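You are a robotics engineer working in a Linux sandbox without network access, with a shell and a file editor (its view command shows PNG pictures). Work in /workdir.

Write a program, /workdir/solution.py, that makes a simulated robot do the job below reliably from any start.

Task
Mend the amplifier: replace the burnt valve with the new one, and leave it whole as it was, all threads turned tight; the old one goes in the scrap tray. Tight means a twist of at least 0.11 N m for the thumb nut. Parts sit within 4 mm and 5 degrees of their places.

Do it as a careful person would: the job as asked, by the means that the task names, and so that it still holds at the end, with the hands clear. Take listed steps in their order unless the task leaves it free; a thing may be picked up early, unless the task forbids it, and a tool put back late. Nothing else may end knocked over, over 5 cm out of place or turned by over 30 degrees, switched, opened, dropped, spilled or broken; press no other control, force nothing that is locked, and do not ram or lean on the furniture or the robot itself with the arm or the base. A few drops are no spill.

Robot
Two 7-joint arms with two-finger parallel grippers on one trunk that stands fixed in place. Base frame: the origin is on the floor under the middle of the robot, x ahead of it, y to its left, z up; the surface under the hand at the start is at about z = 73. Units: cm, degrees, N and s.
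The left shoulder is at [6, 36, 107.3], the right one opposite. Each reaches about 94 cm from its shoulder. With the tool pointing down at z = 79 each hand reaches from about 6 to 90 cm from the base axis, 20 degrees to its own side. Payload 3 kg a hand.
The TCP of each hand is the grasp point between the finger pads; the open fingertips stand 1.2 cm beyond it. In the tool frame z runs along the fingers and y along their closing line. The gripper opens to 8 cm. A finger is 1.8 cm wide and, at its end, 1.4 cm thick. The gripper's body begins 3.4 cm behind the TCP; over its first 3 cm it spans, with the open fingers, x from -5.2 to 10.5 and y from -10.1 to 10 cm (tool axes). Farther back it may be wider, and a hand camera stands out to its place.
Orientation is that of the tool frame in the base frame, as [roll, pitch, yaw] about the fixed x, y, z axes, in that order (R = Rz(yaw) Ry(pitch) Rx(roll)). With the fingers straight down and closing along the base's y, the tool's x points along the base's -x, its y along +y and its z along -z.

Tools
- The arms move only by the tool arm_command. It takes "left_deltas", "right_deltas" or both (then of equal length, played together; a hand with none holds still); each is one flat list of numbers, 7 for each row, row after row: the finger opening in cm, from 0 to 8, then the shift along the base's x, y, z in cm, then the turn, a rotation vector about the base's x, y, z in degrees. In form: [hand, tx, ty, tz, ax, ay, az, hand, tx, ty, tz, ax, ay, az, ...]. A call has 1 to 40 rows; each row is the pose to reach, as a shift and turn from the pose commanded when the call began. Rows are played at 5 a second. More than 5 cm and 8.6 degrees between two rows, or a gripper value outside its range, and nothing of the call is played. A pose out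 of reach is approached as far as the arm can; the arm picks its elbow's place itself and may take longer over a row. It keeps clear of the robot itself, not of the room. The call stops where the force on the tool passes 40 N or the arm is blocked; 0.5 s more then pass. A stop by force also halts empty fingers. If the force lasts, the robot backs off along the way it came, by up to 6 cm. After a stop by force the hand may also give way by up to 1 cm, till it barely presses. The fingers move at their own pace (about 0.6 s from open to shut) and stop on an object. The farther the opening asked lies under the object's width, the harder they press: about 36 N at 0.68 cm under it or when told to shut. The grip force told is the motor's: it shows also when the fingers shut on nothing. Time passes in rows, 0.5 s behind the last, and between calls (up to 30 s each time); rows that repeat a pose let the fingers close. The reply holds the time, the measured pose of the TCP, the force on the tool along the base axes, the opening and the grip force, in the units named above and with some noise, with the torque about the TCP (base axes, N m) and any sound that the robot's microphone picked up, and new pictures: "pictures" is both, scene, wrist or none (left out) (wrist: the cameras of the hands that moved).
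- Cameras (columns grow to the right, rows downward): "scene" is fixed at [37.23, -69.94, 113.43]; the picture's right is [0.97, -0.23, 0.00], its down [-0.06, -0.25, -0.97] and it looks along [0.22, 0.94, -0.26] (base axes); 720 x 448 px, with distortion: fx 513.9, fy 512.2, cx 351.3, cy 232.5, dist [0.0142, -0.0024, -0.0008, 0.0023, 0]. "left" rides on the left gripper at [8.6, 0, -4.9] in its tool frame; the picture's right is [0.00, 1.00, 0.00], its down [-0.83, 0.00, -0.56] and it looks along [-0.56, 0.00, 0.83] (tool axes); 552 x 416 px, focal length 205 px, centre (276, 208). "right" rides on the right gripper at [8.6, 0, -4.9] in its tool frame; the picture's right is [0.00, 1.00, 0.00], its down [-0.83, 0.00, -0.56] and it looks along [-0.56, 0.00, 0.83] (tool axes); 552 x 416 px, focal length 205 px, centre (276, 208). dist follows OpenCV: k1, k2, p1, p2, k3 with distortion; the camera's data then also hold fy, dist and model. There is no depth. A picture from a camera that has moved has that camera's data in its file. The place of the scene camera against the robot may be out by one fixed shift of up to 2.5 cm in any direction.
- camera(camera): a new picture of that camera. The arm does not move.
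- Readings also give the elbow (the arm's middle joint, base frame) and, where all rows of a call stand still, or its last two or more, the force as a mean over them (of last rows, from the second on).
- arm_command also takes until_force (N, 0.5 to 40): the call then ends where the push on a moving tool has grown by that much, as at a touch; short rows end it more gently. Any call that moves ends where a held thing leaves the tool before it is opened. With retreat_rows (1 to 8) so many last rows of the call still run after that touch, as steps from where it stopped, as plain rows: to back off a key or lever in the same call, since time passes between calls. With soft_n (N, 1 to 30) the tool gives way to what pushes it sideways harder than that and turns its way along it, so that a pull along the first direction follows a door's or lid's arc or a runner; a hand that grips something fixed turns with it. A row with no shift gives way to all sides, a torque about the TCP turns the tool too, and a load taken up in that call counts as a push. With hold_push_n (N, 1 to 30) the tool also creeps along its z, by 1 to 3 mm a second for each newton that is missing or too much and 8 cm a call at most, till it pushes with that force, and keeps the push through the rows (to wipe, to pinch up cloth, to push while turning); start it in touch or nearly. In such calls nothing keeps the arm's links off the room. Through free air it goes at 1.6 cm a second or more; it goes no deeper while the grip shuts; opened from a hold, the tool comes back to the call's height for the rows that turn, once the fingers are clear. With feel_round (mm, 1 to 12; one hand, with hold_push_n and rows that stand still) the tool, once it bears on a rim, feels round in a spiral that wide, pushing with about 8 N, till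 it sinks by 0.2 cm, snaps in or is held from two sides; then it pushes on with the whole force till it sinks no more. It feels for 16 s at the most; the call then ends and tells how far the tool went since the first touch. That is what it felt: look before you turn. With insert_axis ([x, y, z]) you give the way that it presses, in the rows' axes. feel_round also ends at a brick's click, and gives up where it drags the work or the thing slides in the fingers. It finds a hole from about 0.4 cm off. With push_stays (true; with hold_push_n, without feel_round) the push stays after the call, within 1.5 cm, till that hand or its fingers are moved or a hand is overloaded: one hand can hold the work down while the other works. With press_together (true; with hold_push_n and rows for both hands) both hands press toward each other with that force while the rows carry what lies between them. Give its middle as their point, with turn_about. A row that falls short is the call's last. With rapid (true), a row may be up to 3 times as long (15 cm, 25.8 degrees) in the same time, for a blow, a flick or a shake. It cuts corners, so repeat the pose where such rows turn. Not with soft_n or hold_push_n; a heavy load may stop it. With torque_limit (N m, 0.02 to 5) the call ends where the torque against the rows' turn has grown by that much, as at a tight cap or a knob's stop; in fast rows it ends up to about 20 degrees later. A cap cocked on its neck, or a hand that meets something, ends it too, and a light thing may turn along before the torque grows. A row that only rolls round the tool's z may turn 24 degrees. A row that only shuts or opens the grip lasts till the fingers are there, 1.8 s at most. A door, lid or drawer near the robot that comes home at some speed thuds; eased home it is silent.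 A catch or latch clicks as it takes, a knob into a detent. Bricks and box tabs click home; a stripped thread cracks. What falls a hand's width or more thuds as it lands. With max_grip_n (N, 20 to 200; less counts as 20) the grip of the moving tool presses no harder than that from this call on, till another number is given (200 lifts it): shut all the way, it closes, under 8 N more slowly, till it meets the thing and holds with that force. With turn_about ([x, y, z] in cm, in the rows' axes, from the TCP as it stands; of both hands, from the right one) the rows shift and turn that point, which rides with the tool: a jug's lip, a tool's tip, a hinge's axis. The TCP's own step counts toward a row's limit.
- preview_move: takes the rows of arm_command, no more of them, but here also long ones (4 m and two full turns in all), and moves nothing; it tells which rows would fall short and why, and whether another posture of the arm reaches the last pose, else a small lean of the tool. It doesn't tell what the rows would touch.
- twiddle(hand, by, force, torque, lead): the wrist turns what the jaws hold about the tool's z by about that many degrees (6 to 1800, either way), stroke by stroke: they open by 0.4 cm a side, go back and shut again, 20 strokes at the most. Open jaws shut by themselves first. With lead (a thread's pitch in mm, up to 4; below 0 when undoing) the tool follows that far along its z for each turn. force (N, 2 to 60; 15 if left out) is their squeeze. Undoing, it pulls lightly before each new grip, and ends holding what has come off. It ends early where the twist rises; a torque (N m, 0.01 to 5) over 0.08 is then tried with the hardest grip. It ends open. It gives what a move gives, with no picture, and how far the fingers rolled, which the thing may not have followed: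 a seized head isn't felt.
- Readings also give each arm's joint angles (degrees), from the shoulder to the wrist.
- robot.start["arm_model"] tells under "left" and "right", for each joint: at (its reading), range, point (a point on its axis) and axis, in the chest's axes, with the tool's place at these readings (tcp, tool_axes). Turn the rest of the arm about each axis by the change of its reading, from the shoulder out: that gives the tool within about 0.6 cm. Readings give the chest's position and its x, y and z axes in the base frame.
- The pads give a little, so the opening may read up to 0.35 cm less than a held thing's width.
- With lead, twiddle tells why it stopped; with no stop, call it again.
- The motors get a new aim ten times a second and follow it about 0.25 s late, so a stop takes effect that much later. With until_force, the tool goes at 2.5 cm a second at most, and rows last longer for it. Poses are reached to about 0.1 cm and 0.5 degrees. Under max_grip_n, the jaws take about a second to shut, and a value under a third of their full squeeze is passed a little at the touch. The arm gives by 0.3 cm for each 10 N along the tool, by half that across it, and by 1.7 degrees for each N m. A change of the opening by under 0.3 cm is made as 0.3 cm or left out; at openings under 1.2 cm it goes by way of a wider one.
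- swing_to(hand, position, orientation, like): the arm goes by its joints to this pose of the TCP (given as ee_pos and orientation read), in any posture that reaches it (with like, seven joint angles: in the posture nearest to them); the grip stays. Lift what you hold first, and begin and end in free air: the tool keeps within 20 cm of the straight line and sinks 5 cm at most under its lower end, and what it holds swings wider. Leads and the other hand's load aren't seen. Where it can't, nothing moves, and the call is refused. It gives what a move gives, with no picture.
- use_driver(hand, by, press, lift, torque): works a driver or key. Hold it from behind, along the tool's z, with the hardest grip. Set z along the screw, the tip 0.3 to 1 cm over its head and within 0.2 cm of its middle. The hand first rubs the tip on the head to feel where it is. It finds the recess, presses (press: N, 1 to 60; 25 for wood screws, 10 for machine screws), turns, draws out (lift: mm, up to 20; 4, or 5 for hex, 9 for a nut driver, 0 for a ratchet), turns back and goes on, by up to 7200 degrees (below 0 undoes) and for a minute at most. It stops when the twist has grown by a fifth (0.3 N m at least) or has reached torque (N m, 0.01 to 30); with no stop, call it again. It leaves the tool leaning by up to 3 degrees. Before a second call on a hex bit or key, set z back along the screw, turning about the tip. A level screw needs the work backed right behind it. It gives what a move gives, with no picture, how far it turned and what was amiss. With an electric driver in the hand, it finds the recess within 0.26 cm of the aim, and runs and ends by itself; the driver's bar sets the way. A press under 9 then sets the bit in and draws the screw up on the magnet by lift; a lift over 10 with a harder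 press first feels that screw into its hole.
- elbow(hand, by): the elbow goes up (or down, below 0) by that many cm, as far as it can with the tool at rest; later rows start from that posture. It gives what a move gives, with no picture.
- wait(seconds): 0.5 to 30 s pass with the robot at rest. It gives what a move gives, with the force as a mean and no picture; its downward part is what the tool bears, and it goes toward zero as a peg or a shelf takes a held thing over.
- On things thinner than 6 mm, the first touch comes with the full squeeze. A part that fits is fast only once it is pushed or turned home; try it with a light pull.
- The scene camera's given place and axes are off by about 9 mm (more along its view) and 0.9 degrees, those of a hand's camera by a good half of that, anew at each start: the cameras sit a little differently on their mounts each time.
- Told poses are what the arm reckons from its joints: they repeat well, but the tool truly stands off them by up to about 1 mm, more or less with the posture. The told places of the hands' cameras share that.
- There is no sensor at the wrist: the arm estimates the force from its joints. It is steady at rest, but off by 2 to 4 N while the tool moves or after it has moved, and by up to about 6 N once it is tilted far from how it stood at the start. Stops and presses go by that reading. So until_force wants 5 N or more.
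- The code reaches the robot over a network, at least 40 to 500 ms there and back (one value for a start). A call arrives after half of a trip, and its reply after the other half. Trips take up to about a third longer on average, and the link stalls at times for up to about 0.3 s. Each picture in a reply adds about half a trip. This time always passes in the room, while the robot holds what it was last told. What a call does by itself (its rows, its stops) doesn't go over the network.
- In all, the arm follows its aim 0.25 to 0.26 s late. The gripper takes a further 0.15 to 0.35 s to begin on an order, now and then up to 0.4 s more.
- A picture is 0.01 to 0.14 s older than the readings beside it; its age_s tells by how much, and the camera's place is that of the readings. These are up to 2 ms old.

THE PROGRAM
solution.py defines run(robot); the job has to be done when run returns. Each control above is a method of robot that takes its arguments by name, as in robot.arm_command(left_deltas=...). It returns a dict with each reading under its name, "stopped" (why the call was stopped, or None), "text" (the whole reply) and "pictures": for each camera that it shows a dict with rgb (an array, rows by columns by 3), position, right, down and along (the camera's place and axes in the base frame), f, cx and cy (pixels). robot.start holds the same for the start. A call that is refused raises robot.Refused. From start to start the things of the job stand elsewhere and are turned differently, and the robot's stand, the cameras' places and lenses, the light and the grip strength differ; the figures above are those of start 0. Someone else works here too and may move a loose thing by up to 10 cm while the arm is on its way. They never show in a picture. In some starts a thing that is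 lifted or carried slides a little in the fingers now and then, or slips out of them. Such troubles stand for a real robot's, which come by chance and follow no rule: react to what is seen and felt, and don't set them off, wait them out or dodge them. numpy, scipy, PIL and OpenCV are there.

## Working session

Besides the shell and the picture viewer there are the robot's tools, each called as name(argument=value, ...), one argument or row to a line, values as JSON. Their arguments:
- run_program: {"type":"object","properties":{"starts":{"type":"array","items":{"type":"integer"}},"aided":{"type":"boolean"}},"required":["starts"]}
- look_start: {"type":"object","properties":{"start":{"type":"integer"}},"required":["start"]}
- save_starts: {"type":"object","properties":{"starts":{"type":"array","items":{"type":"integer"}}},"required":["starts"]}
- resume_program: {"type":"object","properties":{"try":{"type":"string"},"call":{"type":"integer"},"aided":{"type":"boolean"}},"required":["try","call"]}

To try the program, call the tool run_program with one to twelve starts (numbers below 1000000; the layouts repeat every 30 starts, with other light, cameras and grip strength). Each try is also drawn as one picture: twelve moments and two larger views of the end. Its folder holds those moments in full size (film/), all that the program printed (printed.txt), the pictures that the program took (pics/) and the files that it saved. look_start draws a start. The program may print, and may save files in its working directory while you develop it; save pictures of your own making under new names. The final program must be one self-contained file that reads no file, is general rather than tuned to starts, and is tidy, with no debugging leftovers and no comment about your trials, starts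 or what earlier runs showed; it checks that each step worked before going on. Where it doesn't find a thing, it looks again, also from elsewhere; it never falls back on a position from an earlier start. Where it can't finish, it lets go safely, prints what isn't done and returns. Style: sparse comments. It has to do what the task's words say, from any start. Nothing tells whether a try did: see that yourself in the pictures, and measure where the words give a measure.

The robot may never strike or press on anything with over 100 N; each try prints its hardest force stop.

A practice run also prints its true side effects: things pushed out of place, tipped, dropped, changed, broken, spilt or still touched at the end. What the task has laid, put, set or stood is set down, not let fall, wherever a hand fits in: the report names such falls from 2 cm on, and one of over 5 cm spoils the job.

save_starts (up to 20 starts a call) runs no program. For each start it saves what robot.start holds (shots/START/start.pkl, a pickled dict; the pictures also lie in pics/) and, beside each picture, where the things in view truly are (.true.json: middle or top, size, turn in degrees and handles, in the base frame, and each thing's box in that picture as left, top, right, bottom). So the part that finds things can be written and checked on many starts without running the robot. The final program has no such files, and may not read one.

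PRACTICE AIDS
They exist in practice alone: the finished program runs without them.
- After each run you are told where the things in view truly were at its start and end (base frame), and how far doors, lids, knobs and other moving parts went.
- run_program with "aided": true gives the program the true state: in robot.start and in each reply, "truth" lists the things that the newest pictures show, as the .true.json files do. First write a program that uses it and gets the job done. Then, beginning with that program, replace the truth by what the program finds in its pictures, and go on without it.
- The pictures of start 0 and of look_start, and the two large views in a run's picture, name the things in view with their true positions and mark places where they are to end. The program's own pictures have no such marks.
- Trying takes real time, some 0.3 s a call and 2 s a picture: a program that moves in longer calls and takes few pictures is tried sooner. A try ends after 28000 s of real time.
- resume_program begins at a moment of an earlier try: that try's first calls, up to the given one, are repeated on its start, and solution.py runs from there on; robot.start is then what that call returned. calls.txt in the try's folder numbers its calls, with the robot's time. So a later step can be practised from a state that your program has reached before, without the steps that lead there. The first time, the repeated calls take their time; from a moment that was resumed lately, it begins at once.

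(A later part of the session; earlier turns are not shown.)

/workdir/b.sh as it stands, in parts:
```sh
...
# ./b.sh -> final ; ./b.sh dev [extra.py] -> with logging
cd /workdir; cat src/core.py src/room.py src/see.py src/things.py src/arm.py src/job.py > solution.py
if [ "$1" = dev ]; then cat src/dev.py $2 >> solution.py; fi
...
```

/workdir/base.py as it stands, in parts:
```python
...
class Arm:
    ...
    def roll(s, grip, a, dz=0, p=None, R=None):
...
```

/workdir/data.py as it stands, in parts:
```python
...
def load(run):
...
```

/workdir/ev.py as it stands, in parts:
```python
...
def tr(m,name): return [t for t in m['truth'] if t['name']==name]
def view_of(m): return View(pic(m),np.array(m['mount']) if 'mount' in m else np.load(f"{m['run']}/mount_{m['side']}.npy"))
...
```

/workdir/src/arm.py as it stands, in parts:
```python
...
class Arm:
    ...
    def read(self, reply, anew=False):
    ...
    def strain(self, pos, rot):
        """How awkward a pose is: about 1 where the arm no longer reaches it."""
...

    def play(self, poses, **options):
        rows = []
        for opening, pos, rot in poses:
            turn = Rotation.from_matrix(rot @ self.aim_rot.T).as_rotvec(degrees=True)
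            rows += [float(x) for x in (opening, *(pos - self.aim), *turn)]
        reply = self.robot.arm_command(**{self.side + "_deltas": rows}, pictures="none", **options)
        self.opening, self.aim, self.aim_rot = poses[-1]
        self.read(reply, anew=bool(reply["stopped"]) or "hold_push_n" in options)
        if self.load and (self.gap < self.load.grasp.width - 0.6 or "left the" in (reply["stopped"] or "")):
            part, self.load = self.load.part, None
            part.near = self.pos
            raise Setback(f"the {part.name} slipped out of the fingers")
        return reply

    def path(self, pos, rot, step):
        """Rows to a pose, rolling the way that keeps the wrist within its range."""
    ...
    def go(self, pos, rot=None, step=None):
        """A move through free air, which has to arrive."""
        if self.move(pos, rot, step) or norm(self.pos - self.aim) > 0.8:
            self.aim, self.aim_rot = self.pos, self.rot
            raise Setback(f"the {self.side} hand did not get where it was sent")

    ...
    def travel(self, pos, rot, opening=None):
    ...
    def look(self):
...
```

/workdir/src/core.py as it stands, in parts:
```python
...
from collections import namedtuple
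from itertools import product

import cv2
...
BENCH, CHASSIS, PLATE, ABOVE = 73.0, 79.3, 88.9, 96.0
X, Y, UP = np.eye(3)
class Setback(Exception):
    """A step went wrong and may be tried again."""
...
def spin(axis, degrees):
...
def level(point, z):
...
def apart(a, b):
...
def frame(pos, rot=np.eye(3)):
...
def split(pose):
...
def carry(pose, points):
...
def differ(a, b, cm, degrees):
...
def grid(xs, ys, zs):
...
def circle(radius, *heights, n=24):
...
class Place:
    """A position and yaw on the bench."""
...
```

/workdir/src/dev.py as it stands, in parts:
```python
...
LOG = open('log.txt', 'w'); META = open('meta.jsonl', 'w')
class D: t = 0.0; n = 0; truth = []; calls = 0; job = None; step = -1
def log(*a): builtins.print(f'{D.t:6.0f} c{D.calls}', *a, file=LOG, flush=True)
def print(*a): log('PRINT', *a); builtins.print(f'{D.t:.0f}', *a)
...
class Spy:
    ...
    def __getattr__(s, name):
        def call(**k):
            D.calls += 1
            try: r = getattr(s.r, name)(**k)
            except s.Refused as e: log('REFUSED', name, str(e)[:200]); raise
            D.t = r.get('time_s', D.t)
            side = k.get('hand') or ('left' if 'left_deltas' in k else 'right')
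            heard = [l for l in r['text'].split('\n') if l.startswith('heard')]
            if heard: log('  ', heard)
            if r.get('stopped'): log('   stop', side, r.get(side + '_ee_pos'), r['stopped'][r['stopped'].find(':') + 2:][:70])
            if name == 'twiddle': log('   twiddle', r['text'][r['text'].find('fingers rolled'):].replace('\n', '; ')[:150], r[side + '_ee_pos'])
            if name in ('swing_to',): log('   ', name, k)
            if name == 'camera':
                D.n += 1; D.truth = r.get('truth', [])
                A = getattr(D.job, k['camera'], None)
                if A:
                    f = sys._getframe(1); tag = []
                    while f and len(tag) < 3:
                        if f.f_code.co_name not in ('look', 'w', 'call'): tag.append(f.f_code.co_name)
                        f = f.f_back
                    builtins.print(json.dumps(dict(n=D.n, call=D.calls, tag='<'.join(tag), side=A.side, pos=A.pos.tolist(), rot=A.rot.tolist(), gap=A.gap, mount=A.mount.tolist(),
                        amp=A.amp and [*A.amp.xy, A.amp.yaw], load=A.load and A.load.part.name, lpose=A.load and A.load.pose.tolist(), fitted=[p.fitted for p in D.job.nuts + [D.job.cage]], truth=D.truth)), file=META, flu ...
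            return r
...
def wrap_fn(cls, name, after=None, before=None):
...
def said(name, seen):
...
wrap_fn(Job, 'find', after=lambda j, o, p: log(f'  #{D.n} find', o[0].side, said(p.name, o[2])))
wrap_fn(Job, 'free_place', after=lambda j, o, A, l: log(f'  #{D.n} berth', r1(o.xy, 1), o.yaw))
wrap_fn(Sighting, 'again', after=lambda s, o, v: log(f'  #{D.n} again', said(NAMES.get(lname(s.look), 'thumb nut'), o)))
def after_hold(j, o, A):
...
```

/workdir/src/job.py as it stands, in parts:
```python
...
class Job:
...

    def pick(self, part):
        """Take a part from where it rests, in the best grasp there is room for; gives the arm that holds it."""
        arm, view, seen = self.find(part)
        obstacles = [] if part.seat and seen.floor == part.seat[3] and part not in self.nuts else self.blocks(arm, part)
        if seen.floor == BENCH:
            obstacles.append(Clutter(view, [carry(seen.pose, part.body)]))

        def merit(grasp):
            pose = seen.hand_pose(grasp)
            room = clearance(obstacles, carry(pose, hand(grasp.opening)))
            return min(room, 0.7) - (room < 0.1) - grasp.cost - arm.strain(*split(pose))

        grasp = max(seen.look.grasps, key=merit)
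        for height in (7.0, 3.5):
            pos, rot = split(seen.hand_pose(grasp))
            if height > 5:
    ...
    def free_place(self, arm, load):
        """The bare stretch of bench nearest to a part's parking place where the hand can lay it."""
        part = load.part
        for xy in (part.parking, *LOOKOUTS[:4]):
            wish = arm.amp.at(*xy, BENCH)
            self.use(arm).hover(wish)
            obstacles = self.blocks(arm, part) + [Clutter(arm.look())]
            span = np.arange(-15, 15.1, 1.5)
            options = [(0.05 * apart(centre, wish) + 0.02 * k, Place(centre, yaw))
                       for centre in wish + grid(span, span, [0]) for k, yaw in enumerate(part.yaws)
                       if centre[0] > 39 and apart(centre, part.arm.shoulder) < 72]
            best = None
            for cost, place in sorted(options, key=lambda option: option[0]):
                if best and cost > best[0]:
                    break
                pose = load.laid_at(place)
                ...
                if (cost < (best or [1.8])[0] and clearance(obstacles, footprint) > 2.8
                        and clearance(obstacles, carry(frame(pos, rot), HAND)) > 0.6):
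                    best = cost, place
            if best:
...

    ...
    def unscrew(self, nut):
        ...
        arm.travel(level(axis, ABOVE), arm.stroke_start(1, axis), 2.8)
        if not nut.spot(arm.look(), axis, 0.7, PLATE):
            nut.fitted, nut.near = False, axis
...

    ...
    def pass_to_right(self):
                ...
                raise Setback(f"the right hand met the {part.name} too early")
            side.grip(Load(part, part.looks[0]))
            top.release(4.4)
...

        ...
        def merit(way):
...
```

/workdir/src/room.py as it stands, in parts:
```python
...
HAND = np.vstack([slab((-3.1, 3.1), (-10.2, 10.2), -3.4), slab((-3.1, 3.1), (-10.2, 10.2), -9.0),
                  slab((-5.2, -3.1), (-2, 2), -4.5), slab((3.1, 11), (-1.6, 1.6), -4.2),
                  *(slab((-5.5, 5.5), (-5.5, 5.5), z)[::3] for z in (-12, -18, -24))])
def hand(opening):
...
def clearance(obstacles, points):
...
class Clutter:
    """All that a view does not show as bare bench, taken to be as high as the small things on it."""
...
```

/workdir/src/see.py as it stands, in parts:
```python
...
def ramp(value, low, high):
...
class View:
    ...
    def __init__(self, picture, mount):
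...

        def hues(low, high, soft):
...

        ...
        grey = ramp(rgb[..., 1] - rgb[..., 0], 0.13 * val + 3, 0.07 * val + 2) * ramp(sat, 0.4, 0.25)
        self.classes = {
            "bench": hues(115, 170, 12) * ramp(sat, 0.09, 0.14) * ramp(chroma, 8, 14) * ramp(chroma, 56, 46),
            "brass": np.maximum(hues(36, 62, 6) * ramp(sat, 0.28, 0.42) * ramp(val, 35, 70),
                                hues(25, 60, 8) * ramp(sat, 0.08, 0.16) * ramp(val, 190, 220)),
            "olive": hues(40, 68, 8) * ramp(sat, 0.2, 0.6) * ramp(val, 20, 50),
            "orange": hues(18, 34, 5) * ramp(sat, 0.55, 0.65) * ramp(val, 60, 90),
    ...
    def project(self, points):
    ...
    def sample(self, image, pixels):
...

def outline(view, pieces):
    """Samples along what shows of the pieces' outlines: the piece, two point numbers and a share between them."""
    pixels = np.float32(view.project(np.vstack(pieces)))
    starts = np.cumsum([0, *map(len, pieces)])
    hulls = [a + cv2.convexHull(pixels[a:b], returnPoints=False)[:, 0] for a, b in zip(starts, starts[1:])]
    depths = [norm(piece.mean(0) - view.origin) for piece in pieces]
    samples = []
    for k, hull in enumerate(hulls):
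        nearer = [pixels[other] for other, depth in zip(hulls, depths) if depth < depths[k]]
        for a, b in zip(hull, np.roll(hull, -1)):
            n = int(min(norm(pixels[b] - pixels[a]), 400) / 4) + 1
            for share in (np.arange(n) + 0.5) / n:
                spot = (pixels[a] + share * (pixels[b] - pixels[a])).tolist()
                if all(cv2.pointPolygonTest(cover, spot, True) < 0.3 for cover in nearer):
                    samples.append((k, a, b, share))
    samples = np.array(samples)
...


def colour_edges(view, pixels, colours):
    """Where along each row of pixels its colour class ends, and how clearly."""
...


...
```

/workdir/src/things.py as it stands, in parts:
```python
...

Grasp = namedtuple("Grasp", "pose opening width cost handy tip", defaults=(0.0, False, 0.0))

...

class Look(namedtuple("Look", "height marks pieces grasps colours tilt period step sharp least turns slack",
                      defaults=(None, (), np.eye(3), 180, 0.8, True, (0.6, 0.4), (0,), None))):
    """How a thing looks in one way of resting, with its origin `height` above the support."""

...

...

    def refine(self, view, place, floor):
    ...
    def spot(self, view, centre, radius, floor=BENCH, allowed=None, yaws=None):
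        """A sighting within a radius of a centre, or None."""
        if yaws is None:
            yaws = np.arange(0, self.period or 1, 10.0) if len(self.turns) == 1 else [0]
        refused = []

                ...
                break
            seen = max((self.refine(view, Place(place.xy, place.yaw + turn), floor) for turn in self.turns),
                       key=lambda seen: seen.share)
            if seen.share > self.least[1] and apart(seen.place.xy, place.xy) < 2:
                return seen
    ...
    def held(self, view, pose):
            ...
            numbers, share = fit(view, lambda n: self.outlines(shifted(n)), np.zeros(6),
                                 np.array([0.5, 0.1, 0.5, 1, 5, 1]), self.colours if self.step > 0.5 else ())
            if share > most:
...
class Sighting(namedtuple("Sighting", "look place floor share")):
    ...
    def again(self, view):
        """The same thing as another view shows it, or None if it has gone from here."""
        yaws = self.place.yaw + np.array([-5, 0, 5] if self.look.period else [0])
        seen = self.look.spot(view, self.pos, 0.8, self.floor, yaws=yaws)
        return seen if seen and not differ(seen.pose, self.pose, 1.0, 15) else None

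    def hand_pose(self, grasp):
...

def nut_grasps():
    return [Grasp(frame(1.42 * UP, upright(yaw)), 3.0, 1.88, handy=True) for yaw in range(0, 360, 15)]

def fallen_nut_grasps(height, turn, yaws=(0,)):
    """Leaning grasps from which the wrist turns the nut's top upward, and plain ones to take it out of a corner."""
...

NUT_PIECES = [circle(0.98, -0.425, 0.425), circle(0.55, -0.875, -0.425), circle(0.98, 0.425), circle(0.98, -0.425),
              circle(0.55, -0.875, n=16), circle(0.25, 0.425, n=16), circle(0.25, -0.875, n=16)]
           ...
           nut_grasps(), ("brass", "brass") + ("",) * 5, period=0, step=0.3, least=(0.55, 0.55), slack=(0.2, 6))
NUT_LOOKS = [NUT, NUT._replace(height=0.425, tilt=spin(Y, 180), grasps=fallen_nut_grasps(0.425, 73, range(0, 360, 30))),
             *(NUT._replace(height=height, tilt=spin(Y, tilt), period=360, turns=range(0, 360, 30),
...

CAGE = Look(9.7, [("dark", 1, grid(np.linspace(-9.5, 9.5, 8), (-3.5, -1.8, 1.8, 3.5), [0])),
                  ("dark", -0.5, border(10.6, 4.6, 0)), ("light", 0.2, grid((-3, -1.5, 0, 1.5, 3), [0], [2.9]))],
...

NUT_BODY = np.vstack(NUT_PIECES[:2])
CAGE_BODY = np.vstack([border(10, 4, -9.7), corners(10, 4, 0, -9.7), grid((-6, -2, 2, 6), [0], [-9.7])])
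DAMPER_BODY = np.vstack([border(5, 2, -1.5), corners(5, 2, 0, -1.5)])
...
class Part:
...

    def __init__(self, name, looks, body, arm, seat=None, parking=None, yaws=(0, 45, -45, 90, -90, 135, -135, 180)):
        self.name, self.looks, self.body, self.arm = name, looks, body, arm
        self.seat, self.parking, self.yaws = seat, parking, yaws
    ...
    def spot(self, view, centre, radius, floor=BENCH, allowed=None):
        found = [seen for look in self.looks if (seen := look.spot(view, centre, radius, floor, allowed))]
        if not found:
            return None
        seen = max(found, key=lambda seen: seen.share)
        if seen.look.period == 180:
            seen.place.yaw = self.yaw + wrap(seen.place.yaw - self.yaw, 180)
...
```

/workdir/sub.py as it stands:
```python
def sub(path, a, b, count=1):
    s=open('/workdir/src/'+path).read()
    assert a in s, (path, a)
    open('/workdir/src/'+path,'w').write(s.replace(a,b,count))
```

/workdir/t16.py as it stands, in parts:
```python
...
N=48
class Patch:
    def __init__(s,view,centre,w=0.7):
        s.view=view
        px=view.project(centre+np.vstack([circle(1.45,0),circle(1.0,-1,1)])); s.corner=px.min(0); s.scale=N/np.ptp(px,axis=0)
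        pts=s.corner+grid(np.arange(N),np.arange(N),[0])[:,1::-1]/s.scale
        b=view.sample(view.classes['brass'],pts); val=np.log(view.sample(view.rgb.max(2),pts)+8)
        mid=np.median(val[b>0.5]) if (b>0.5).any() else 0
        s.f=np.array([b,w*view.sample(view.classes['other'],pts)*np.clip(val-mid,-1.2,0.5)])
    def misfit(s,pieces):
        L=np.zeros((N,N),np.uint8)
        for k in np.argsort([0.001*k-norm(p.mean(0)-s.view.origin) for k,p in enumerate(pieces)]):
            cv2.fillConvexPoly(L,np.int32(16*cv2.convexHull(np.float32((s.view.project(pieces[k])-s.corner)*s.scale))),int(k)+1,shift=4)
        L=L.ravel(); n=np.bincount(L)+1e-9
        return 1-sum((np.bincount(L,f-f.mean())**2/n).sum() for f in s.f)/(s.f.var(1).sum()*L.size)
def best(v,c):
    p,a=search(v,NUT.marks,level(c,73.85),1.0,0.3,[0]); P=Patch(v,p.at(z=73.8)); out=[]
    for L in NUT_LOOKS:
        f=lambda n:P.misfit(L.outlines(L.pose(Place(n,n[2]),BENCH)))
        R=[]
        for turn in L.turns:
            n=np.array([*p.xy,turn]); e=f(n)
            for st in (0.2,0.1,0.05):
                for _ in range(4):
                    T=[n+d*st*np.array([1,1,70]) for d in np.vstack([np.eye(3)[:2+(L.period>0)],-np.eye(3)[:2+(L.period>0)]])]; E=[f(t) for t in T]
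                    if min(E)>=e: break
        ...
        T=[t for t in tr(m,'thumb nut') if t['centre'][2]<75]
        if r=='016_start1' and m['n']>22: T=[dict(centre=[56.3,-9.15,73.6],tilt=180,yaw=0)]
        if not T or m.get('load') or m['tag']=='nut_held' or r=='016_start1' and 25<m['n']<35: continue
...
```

```bash
cd /workdir && python3 - <<'EOF'
from sub import sub
s=open('src/see.py').read()
a=s.index('def outline'); b=s.index('def colour_edges')
s=s[:a]+'''def outline(view, pieces):
    """Samples along the pieces' outlines: the piece, two point numbers and a share between them."""
    samples, first = [], 0
    for k, piece in enumerate(pieces):
        pixels = view.project(piece)
        hull = cv2.convexHull(np.float32(pixels), returnPoints=False)[:, 0]
        for a, b in zip(hull, np.roll(hull, -1)):
            n = int(min(norm(pixels[b] - pixels[a]), 400) / 4) + 1
            samples += [(k, first + a, first + b, (j + 0.5) / n) for j in range(n)]
        first += len(piece)
    samples = np.array(samples)
    return (*samples[:, :3].astype(int).T, samples[:, 3:])


'''+s[b:]+'''

class Patch:
    """The part of a view that shows a small brass thing, to be compared with drawings of it."""
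    SIZE = 48

    def __init__(self, view, centre):
        pixels = view.project(centre + np.vstack([circle(1.45, 0), circle(1.0, -1, 1)]))
        self.view, self.corner, self.scale = view, pixels.min(0), self.SIZE / np.ptp(pixels, axis=0)
        pixels = self.corner + grid(range(self.SIZE), range(self.SIZE), [0])[:, 1::-1] / self.scale
        metal, light = view.sample(view.classes["olive"], pixels), np.log(view.sample(view.rgb.max(2), pixels) + 8)
        light = np.clip(light - np.median(light[metal >= min(0.5, metal.max())]), -1.2, 0.5)
        self.features = np.array([metal, 1.3 * light * view.sample(view.classes["other"], pixels)])
        self.features -= self.features.mean(1, keepdims=True)

    def agreement(self, faces):
        """The share of the patch's variation that is explained by giving each visible face one colour."""
        drawing = np.zeros((self.SIZE, self.SIZE), np.uint8)
        for k in np.argsort([0.001 * k - norm(face.mean(0) - self.view.origin) for k, face in enumerate(faces)]):
            hull = cv2.convexHull(np.float32((self.view.project(faces[k]) - self.corner) * self.scale))
            cv2.fillConvexPoly(drawing, np.int32(16 * hull), int(k) + 1, shift=4)
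        sums = np.array([np.bincount(drawing.ravel(), feature) for feature in self.features])
        return (sums ** 2 / np.maximum(np.bincount(drawing.ravel()), 1)).sum() / ((self.features ** 2).sum() + 1e-9)
'''
open('src/see.py','w').write(s)
sub('see.py','''            "brass": np.maximum(hues(36, 62, 6) * ramp(sat, 0.28, 0.42) * ramp(val, 35, 70),
                                hues(25, 60, 8) * ramp(sat, 0.08, 0.16) * ramp(val, 190, 220)),
            "olive": hues(40, 68, 8) * ramp(sat, 0.2, 0.6) * ramp(val, 20, 50),''',
'''            "brass": np.maximum(glare, hues(40, 60, 5) * ramp(sat, 0.28, 0.42) * ramp(val, 45, 100)),
            "olive": np.maximum(glare, hues(37, 68, 8) * ramp(sat, 0.2, 0.55) * ramp(val, 20, 50)),''')
sub('see.py','''        self.classes = {''','''        glare = hues(25, 60, 8) * ramp(sat, 0.08, 0.16) * ramp(val, 190, 220)
        self.classes = {''')
s=open('src/things.py').read()
a=s.index('NUT_PIECES ='); b=s.index('CAGE = Look')
s=s[:a]+'''NUT_BODY = np.vstack([circle(0.98, -0.425, 0.425), circle(0.58, -0.875)])
NUT_FACES = [circle(0.98, -0.425, 0.425), circle(0.55, -0.875, -0.425), circle(0.98, 0.425), circle(0.98, -0.425),
             circle(0.55, -0.875), circle(0.25, 0.425), circle(0.25, -0.875)]
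NUT = Look(0.875, [("brass", 1, circle(0.62, 0.425, n=8)), ("brass", -0.6, circle(1.25, 0.425, n=12)),
                   ("brass", -0.15, circle(0, 0.425, n=1))],
           [NUT_BODY, circle(0.24, 0.425), circle(0.98, 0.425)], nut_grasps(),
           period=0, step=0.3, least=(0.4, 0.5), slack=(0.2, 6))
ANY_NUT = Look(0.8, [("olive", 1, circle(0.55, 0, n=10)), ("olive", -0.7, circle(1.6, 0, n=12))], [],
               period=0, step=0.3, least=(0.55, 0))
RESTING_NUTS = [NUT, ANY_NUT._replace(height=0.425, tilt=spin(Y, 180), grasps=tipping_grasps(0.425, 73, range(0, 360, 30))),
                ANY_NUT._replace(height=1.0, tilt=spin(Y, 53), period=360, grasps=tipping_grasps(1.0, 53)),
                ANY_NUT._replace(height=0.98, tilt=spin(Y, 90), period=360, grasps=tipping_grasps(0.98, 70))]

'''+s[b:]
s=s.replace('NUT_BODY = np.vstack(NUT_PIECES[:2])\n','').replace('fallen_nut_grasps','tipping_grasps').replace('NUT_TOP','NUT.marks')
open('src/things.py','w').write(s)
sub('things.py','least turns slack','least slack')
sub('things.py','(0.6, 0.4), (0,), None)','(0.6, 0.4), None)')
sub('things.py','''        if yaws is None:
            yaws = np.arange(0, self.period or 1, 10.0) if len(self.turns) == 1 else [0]
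        refused = []''','''        yaws, refused = np.arange(0, self.period or 1, 10.0) if yaws is None else yaws, []''')
sub('things.py','''            seen = max((self.refine(view, Place(place.xy, place.yaw + turn), floor) for turn in self.turns),
                       key=lambda seen: seen.share)
''','''            seen = self.refine(view, place, floor) if self.pieces else Sighting(self, place, floor, alike)
''')
sub('things.py','''self.colours if self.step > 0.5 else ())''','self.colours)')
sub('things.py','''        yaws = self.place.yaw + np.array([-5, 0, 5] if self.look.period else [0])
        seen = self.look.spot(view, self.pos, 0.8, self.floor, yaws=yaws)
        return seen if seen and not differ(seen.pose, self.pose, 1.0, 15) else None
''','''        turns = [-5, 0, 5] if self.look.period and self.look.pieces else [0]
        seen = self.look.spot(view, self.pos, 0.8, self.floor, yaws=self.place.yaw + np.array(turns))
        if seen and not differ(seen.pose, self.pose, 1.0, 15):
            return seen if self.look.pieces else self
        return None
''')
sub('things.py','''def nut_grasps():''','''def resting_nut(views, rough):
    """The way of resting and the place that explain a nut's views best."""
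    patches = [Patch(view, rough.pos) for view in views]

    def sighting(look, n):
        pose = look.pose(Place(n, n[2]), rough.floor)
        faces = [carry(pose, face) for face in NUT_FACES]
        return Sighting(look, Place(n, n[2]), rough.floor, np.mean([patch.agreement(faces) for patch in patches]))

    def climb(look, yaw):
        ways = np.diag([1, 1, 70.0])[:3 if look.period else 2]
        best = sighting(look, [*rough.place.xy, yaw])
        for step in np.repeat((0.2, 0.1, 0.05), 3):
            here = np.array([*best.place.xy, best.place.yaw])
            best = max(best, *(sighting(look, here + step * way) for way in (*ways, *-ways)), key=SHARE)
        return best

    return max((climb(look, yaw) for look in RESTING_NUTS for yaw in range(0, look.period or 1, 45)), key=SHARE)


def nut_grasps():''')
sub('things.py','''Grasp = namedtuple''','''SHARE = attrgetter("share")
Grasp = namedtuple''')
sub('core.py','from itertools import product','from itertools import product\nfrom operator import attrgetter')
sub('things.py','''name, looks, body, arm, seat=None''','''name, look, body, arm, seat=None''')
sub('things.py','self.name, self.looks, self.body, self.arm = name, looks, body, arm','self.name, self.look, self.body, self.arm = name, look, body, arm')
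sub('things.py','''        found = [seen for look in self.looks if (seen := look.spot(view, centre, radius, floor, allowed))]
        if not found:
            return None
        seen = max(found, key=lambda seen: seen.share)
        if seen.look.period == 180:''','''        seen = self.look.spot(view, centre, radius, floor, allowed)
        if seen and self.look.period == 180:''')
J='job.py'
sub(J,'NUT_LOOKS','ANY_NUT')
for k in ('CAGE','DAMPER','BURNT','VALVE','TRAY'): sub(J,f'[{k}]',k)
sub(J,'part.looks[0]','part.look')
sub(J,'nut.spot(arm.look(), axis, 0.7, PLATE)','NUT.spot(arm.look(), axis, 0.7, PLATE)',2)
sub(J,'''        def merit(grasp):
            pose = seen.hand_pose(grasp)
            room = clearance(obstacles, carry(pose, hand(grasp.opening)))
            return min(room, 0.7) - (room < 0.1) - grasp.cost - arm.strain(*split(pose))

        grasp = max(seen.look.grasps, key=merit)
''','''        if part in self.nuts:
            seen = self.inspect(arm, view, seen, obstacles)
        grasps = arm.ranked(seen.look.grasps, seen.hand_pose, obstacles)
        grasp = next((grasp for grasp in grasps[:8] if arm.reaches(*split(seen.hand_pose(grasp)))), grasps[0])
''')
sub(J,'''            obstacles.append(Clutter(view, [carry(seen.pose, part.body)]))

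''','''            obstacles.append(Clutter(view, [carry(seen.pose, part.body)]))
''')
sub(J,'''    def pick(self, part):''','''    def inspect(self, arm, view, rough, obstacles):
        """Look at a nut from two more sides to tell which way up it rests."""
        def above(grasp):
            return frame(8 * UP) @ rough.hand_pose(grasp)

        views, sides = [view], arm.ranked(NUT.grasps, above, obstacles)
        second = next(side for side in sides if differ(side.pose, sides[0].pose, 1, 55))
        for side in (second, sides[0]):
            arm.travel(*split(above(side)), side.opening, over=len(views) == 1)
            views.append(arm.look())
        seen = resting_nut(views, rough)
        if seen.share < 0.5:
            raise Setback("what looked like a thumb nut is not one, or has moved")
        return seen

    def pick(self, part):''')
sub('arm.py','''    def play(self, poses, **options):
        rows = []
        for opening, pos, rot in poses:
            turn = Rotation.from_matrix(rot @ self.aim_rot.T).as_rotvec(degrees=True)
            rows += [float(x) for x in (opening, *(pos - self.aim), *turn)]
        reply = self.robot.arm_command(**{self.side + "_deltas": rows}, pictures="none", **options)
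''','''    def ranked(self, grasps, pose_of, obstacles):
        """The grasps in order of the room they leave and of their ease."""
        def cost(grasp):
            pose = pose_of(grasp)
            room = clearance(obstacles, carry(pose, hand(grasp.opening)))
            return grasp.cost + self.strain(*split(pose)) + (room < 0.1) - min(room, 0.7)
        return sorted(grasps, key=cost)

    def deltas(self, poses):
        rows = []
        for opening, pos, rot in poses:
            turn = Rotation.from_matrix(rot @ self.aim_rot.T).as_rotvec(degrees=True)
            rows += [float(x) for x in (opening, *(pos - self.aim), *turn)]
        return {self.side + "_deltas": rows}

    def reaches(self, pos, rot):
        rows = self.path(level(pos, ABOVE), rot, 4.0)[::-2][::-1] + [(self.opening, pos, rot)]
        return "short" not in self.robot.preview_move(**self.deltas(rows))["text"]

    def play(self, poses, **options):
        reply = self.robot.arm_command(**self.deltas(poses), pictures="none", **options)
''')
sub('arm.py','norm(self.pos - self.aim) > 0.8','differ(self.pose, frame(self.aim, self.aim_rot), 0.8, 4)')
sub(J,'''                        and clearance(obstacles, carry(frame(pos, rot), HAND)) > 0.6):''','''                        and clearance(obstacles, carry(frame(pos, rot), HAND)) > 0.6 and arm.reaches(pos, rot)):''')
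sub(J,'side.opening, over=len(views) == 1)','side.opening)')
sub('dev.py',"            if name in ('swing_to',)","            if name == 'preview_move' and (D.pv < 2 or 'short' in r['text']): D.pv += 1; log('   preview', r['text'][:400].replace('\\n', '; '), sorted(r) if D.pv == 1 else '')\n            if name in ('swing_to',)")
sub('dev.py','job = None;','job = None; pv = 0;')
sub('dev.py',"wrap_fn(Job, 'free_place'","wrap_fn(Job, 'inspect', after=lambda j, o, *a: log(f'  #{D.n} inspect', [L is o.look for L in RESTING_NUTS].index(True), said('thumb nut', o)))\nwrap_fn(Job, 'free_place'")
EOF
cat > t17.py <<'EOF'
from ev import *
for r,ns in (('016_start1',(23,24,36)),('017_start4',(19,20,21,22)),('017_start4',(36,37,38,39)),('017_start5',(20,21,22,23)),('017_start5',(37,38,39,40)),('017_start6',(19,20,21,22)),('017_start6',(36,37,38,39)),('017_start7',(16,17,18,19)),('017_start7',(33,34,35,36))):
    M={m['n']:m for m in load('runs/'+r)}; m=M[ns[1]]
    t=min(tr(m,'thumb nut') or [dict(centre=[56.3,-9.15,73.6],tilt=180,yaw=0)],key=lambda t:apart(t['centre'],m['pos'])); c=np.array(t['centre'])
    V=[view_of(M[n]) for n in ns]; rough=ANY_NUT.spot(V[0],c,2.5); o=[]
    for sel in ([0,1,2],[0,2,3]):
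        if max(sel)>=len(V): continue
        t0=time.time(); s=resting_nut([V[i] for i in sel],rough); o+=[[L is s.look for L in RESTING_NUTS].index(True),round(s.share,2),(s.pos-c)[:2].round(2),round(s.place.yaw),round(time.time()-t0,1),'|']
    print(r[9:],t['tilt'],round(rough.share,2),(rough.pos-c)[:2].round(2),*o,[bool(s.again(v)) for v in V])
EOF
python3 t17.py; python3 t13.py | grep nut | cut -c1-120
```

```text
1 180 1.0 [-0.17 -0.19] 1 0.75 [0.03 0.01] 0 0.7 | [True, True, True]
4 0 1.0 [-0.17 -0.23] 0 0.81 [ 0.03 -0.13] 0 0.8 | 0 0.8 [ 0.03 -0.13] 0 0.8 | [True, True, True, True]
4 53 1.0 [-0.42 -0.11] 2 0.85 [-0.17 -0.11] 187 0.8 | 2 0.85 [-0.17 -0.06] 194 0.8 | [True, True, True, True]
5 90 0.86 [0.05 0.25] 3 0.68 [-0.25  0.05] 152 0.7 | 3 0.67 [-0.25  0.05] 152 0.8 | [True, True, True, True]
5 53 1.0 [-0.47  0.  ] 2 0.82 [-0.22  0.05] 148 0.7 | 2 0.83 [-0.22  0.05] 142 0.9 | [True, True, True, True]
6 90 0.97 [0.18 0.12] 3 0.74 [-0.02  0.07] 148 0.8 | 3 0.73 [-0.07  0.07] 152 0.8 | [True, True, True, True]
6 0 1.0 [-0.12 -0.22] 0 0.83 [ 0.13 -0.07] 0 0.6 | 0 0.79 [ 0.08 -0.07] 0 0.6 | [True, True, True, True]
7 0 1.0 [-0.12 -0.05] 0 0.79 [0.13 0.05] 0 0.7 | 0 0.78 [0.13 0.05] 0 0.7 | [True, True, True, True]
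7 53 1.0 [ 0.18 -0.4 ] 2 0.84 [ 0.23 -0.15] 304 0.6 | 2 0.83 [ 0.23 -0.15] 301 0.6 | [True, True, True, True]
0 7 nut_on thumb nut (array([ 0.01, -0.09]), 0.0, -90.0, np.float32(0.95), 0.84) 0.0
0 10 nut_parked thumb nut (array([-0.03, -0.09]), 0.0, 105.0, np.float32(0.96), 0.98) 0.0
0 11 nut_on thumb nut (array([-0.03, -0.06]), 0.0, -90.0, np.float32(0.92), 0.89) 0.0
0 14 nut_parked thumb nut (array([ 0.04, -0.07]), 0.0, 119.0, np.float32(0.94), 0.96) 0.0
0 82 nut_done thumb nut (array([-0.04, -0.08]), 0.0, -108.0, np.float32(0.91), 0.86) 0.0
0 87 nut_done thumb nut (array([ 0.02, -0.06]), 0.0, -113.0, np.float32(0.96), 0.95) 0.0
0 92 nut_done thumb nut (array([ 0.05, -0.09]), 0.0, -121.0, np.float32(0.92), 0.87) 0.0
0 97 nut_done thumb nut (array([ 0.04, -0.13]), 0.0, -108.0, np.float32(0.95), 0.81) 0.0
25 7 nut_on thumb nut (array([ 0.1 , -0.06]), 0.0, -90.0, np.float32(0.98), 0.91) 0.0
25 10 nut_parked thumb nut (array([0.13, 0.02]), 0.0, 119.0, np.float32(0.98), 0.96) 0.0
25 11 nut_on thumb nut (array([ 0.08, -0.04]), 0.0, -90.0, np.float32(0.97), 0.83) 0.0
25 14 nut_parked thumb nut (array([ 0.06, -0.05]), 0.0, 118.0, np.float32(0.95), 0.96) 0.0
25 98 nut_done thumb nut (array([0.08, 0.01]), 0.0, 20.0, np.float32(0.94), 0.91) 0.0
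25 103 nut_done thumb nut (array([0.06, 0.01]), 0.0, 34.0, np.float32(0.95), 0.94) 0.0
```

```bash
cd /workdir && ls && wc -l src/*.py && cat src/core.py src/room.py
```

```text
__pycache__
b.sh
base.py
crop.py
data.py
e1.py
e2.py
e3.py
e4.py
e5.py
e6.py
e7.py
e8.py
ev.py
mk.sh
mont.py
pics
rs.py
runs
shots
solution.py
src
start0
sub.py
t1.py
t10.py
t11.py
t12.py
t13.py
t14.py
t15.py
t16.py
t17.py
t2.py
t3.py
t4.py
t5.py
t6.py
t7.py
t8.py
t9.py
tbl.py
tbl2.py
v
x1.py
  205 src/aided.py
  173 src/arm.py
  109 src/core.py
  102 src/dev.py
  552 src/job.py
   54 src/room.py
  170 src/see.py
  245 src/things.py
 1610 total
"""Replace the amplifier's burnt valve: strip it, swap the valve, rebuild it. Lengths in cm, angles in degrees."""
from collections import namedtuple
from itertools import product
from operator import attrgetter

import cv2
import numpy as np
from numpy.linalg import inv, norm
from scipy.optimize import least_squares
from scipy.spatial.transform import Rotation

BENCH, CHASSIS, PLATE, ABOVE = 73.0, 79.3, 88.9, 96.0
X, Y, UP = np.eye(3)


class Setback(Exception):
    """A step went wrong and may be tried again."""


# Geometry

def spin(axis, degrees):
    return Rotation.from_rotvec(np.radians(degrees) * np.asarray(axis, float)).as_matrix()


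def upright(yaw):
    """Fingers down; at yaw 0 they close along y and the camera is on the robot's side."""
    return spin(UP, yaw) @ np.diag([-1.0, 1.0, -1.0])


def heading(v):
    return float(np.degrees(np.arctan2(v[1], v[0])))


def wrap(angle, period=360):
    return (angle + period / 2) % period - period / 2


def level(point, z):
    return np.array([point[0], point[1], z], float)


def apart(a, b):
    return float(np.hypot(a[0] - b[0], a[1] - b[1]))


def frame(pos, rot=np.eye(3)):
    pose = np.eye(4)
    pose[:3, :3], pose[:3, 3] = rot, pos
    return pose


def split(pose):
    return pose[:3, 3], pose[:3, :3]


def carry(pose, points):
    return points @ pose[:3, :3].T + pose[:3, 3]


def differ(a, b, cm, degrees):
    shift, turn = split(inv(a) @ b)
    return norm(shift) > cm or Rotation.from_matrix(turn).magnitude() > np.radians(degrees)


def grid(xs, ys, zs):
    return np.stack(np.meshgrid(xs, ys, zs, indexing="ij"), -1).reshape(-1, 3).astype(float)


def circle(radius, *heights, n=24):
    a = np.linspace(0, 2 * np.pi, n, endpoint=False)
    return np.vstack([np.column_stack([radius * np.cos(a), radius * np.sin(a), np.full(n, z)]) for z in heights])


def corners(hx, hy, *heights):
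    return grid((-hx, hx), (-hy, hy), heights)


def border(hx, hy, z):
    along = np.linspace(-0.8, 0.8, 4)
    return np.vstack([grid(hx * along, (-hy, hy), [z]), grid((-hx, hx), hy * along, [z])])


def slab(xs, ys, z):
    return grid(*(np.linspace(lo, hi, int((hi - lo) / 0.7) + 2) for lo, hi in (xs, ys)), [z])


def around(centres, *points):
    return (centres[:, None] + np.vstack(points)).reshape(-1, 3)


class Place:
    """A position and yaw on the bench."""

    def __init__(self, xy, yaw=0.0):
        self.xy, self.yaw = np.array(xy[:2], float), float(yaw)

    @classmethod
    def of(cls, pose):
        return cls(pose[:2, 3], heading(pose[:, 0]))

    def pose(self, z=0.0):
        return frame(level(self.xy, z), spin(UP, self.yaw))

    def at(self, dx=0.0, dy=0.0, z=0.0):
        return carry(self.pose(), np.array([dx, dy, z]))

    def local(self, points):
        return carry(inv(self.pose()), points)


# Room for the hand

HAND = np.vstack([slab((-3.1, 3.1), (-10.2, 10.2), -3.4), slab((-3.1, 3.1), (-10.2, 10.2), -9.0),
                  slab((-5.2, -3.1), (-2, 2), -4.5), slab((3.1, 11), (-1.6, 1.6), -4.2),
                  *(slab((-5.5, 5.5), (-5.5, 5.5), z)[::3] for z in (-12, -18, -24))])


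def hand(opening):
    finger = np.vstack([slab((-0.9, 0.9), (opening / 2, opening / 2 + thick), z)
                        for z, thick in ((1.2, 1.4), (-0.8, 1.5), (-1.8, 2.0), (-2.8, 2.5))])
    return np.vstack([HAND, finger, finger * [1, -1, 1]])


def clearance(obstacles, points):
    if points[:, 2].min() < BENCH:
        return -1.0
    return min((obstacle.distance(points).min() for obstacle in obstacles), default=np.inf)


class Block:
    """An upright box that stands on the bench."""

    def __init__(self, place, xs, ys, top):
        self.place, self.top = place, top
        self.mid, self.half = np.mean([xs, ys], 1), np.ptp([xs, ys], axis=1) / 2

    def distance(self, points):
        p = self.place.local(points)
        out = np.column_stack([np.abs(p[:, :2] - self.mid) - self.half, p[:, 2] - self.top])
        return norm(np.maximum(out, 0), axis=1) + np.minimum(out.max(1), 0)


class Clutter:
    """All that a view does not show as bare bench, taken to be as high as the small things on it."""
    CELL, CELLS, TOP = 0.15, 400, BENCH + 3.3

    def __init__(self, view, but=()):
        bare = np.float32(view.classes["bench"])
        for piece in but:
            hull = np.int32(cv2.convexHull(np.float32(view.project(piece))).round())
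            cv2.fillConvexPoly(bare, hull, 1)
            cv2.polylines(bare, [hull], True, 1, 5)
        span = self.CELL * (np.arange(self.CELLS) - self.CELLS / 2)
        cells = level(view.origin, BENCH) + grid(span, span, [0])
        free = np.uint8(view.sample(bare, view.project(cells)) > 0.5).reshape(self.CELLS, -1)
        free = cv2.morphologyEx(free, cv2.MORPH_CLOSE, np.ones((3, 3), np.uint8))
        self.corner = cells[0, :2]
        self.room = cv2.distanceTransform(np.pad(free[1:-1, 1:-1], 1), cv2.DIST_L2, 5) * self.CELL

    def distance(self, points):
        i, j = np.clip(((points[:, :2] - self.corner) / self.CELL).round().astype(int), 0, self.CELLS - 1).T
        return np.hypot(self.room[i, j], np.maximum(points[:, 2] - self.TOP, 0))
```

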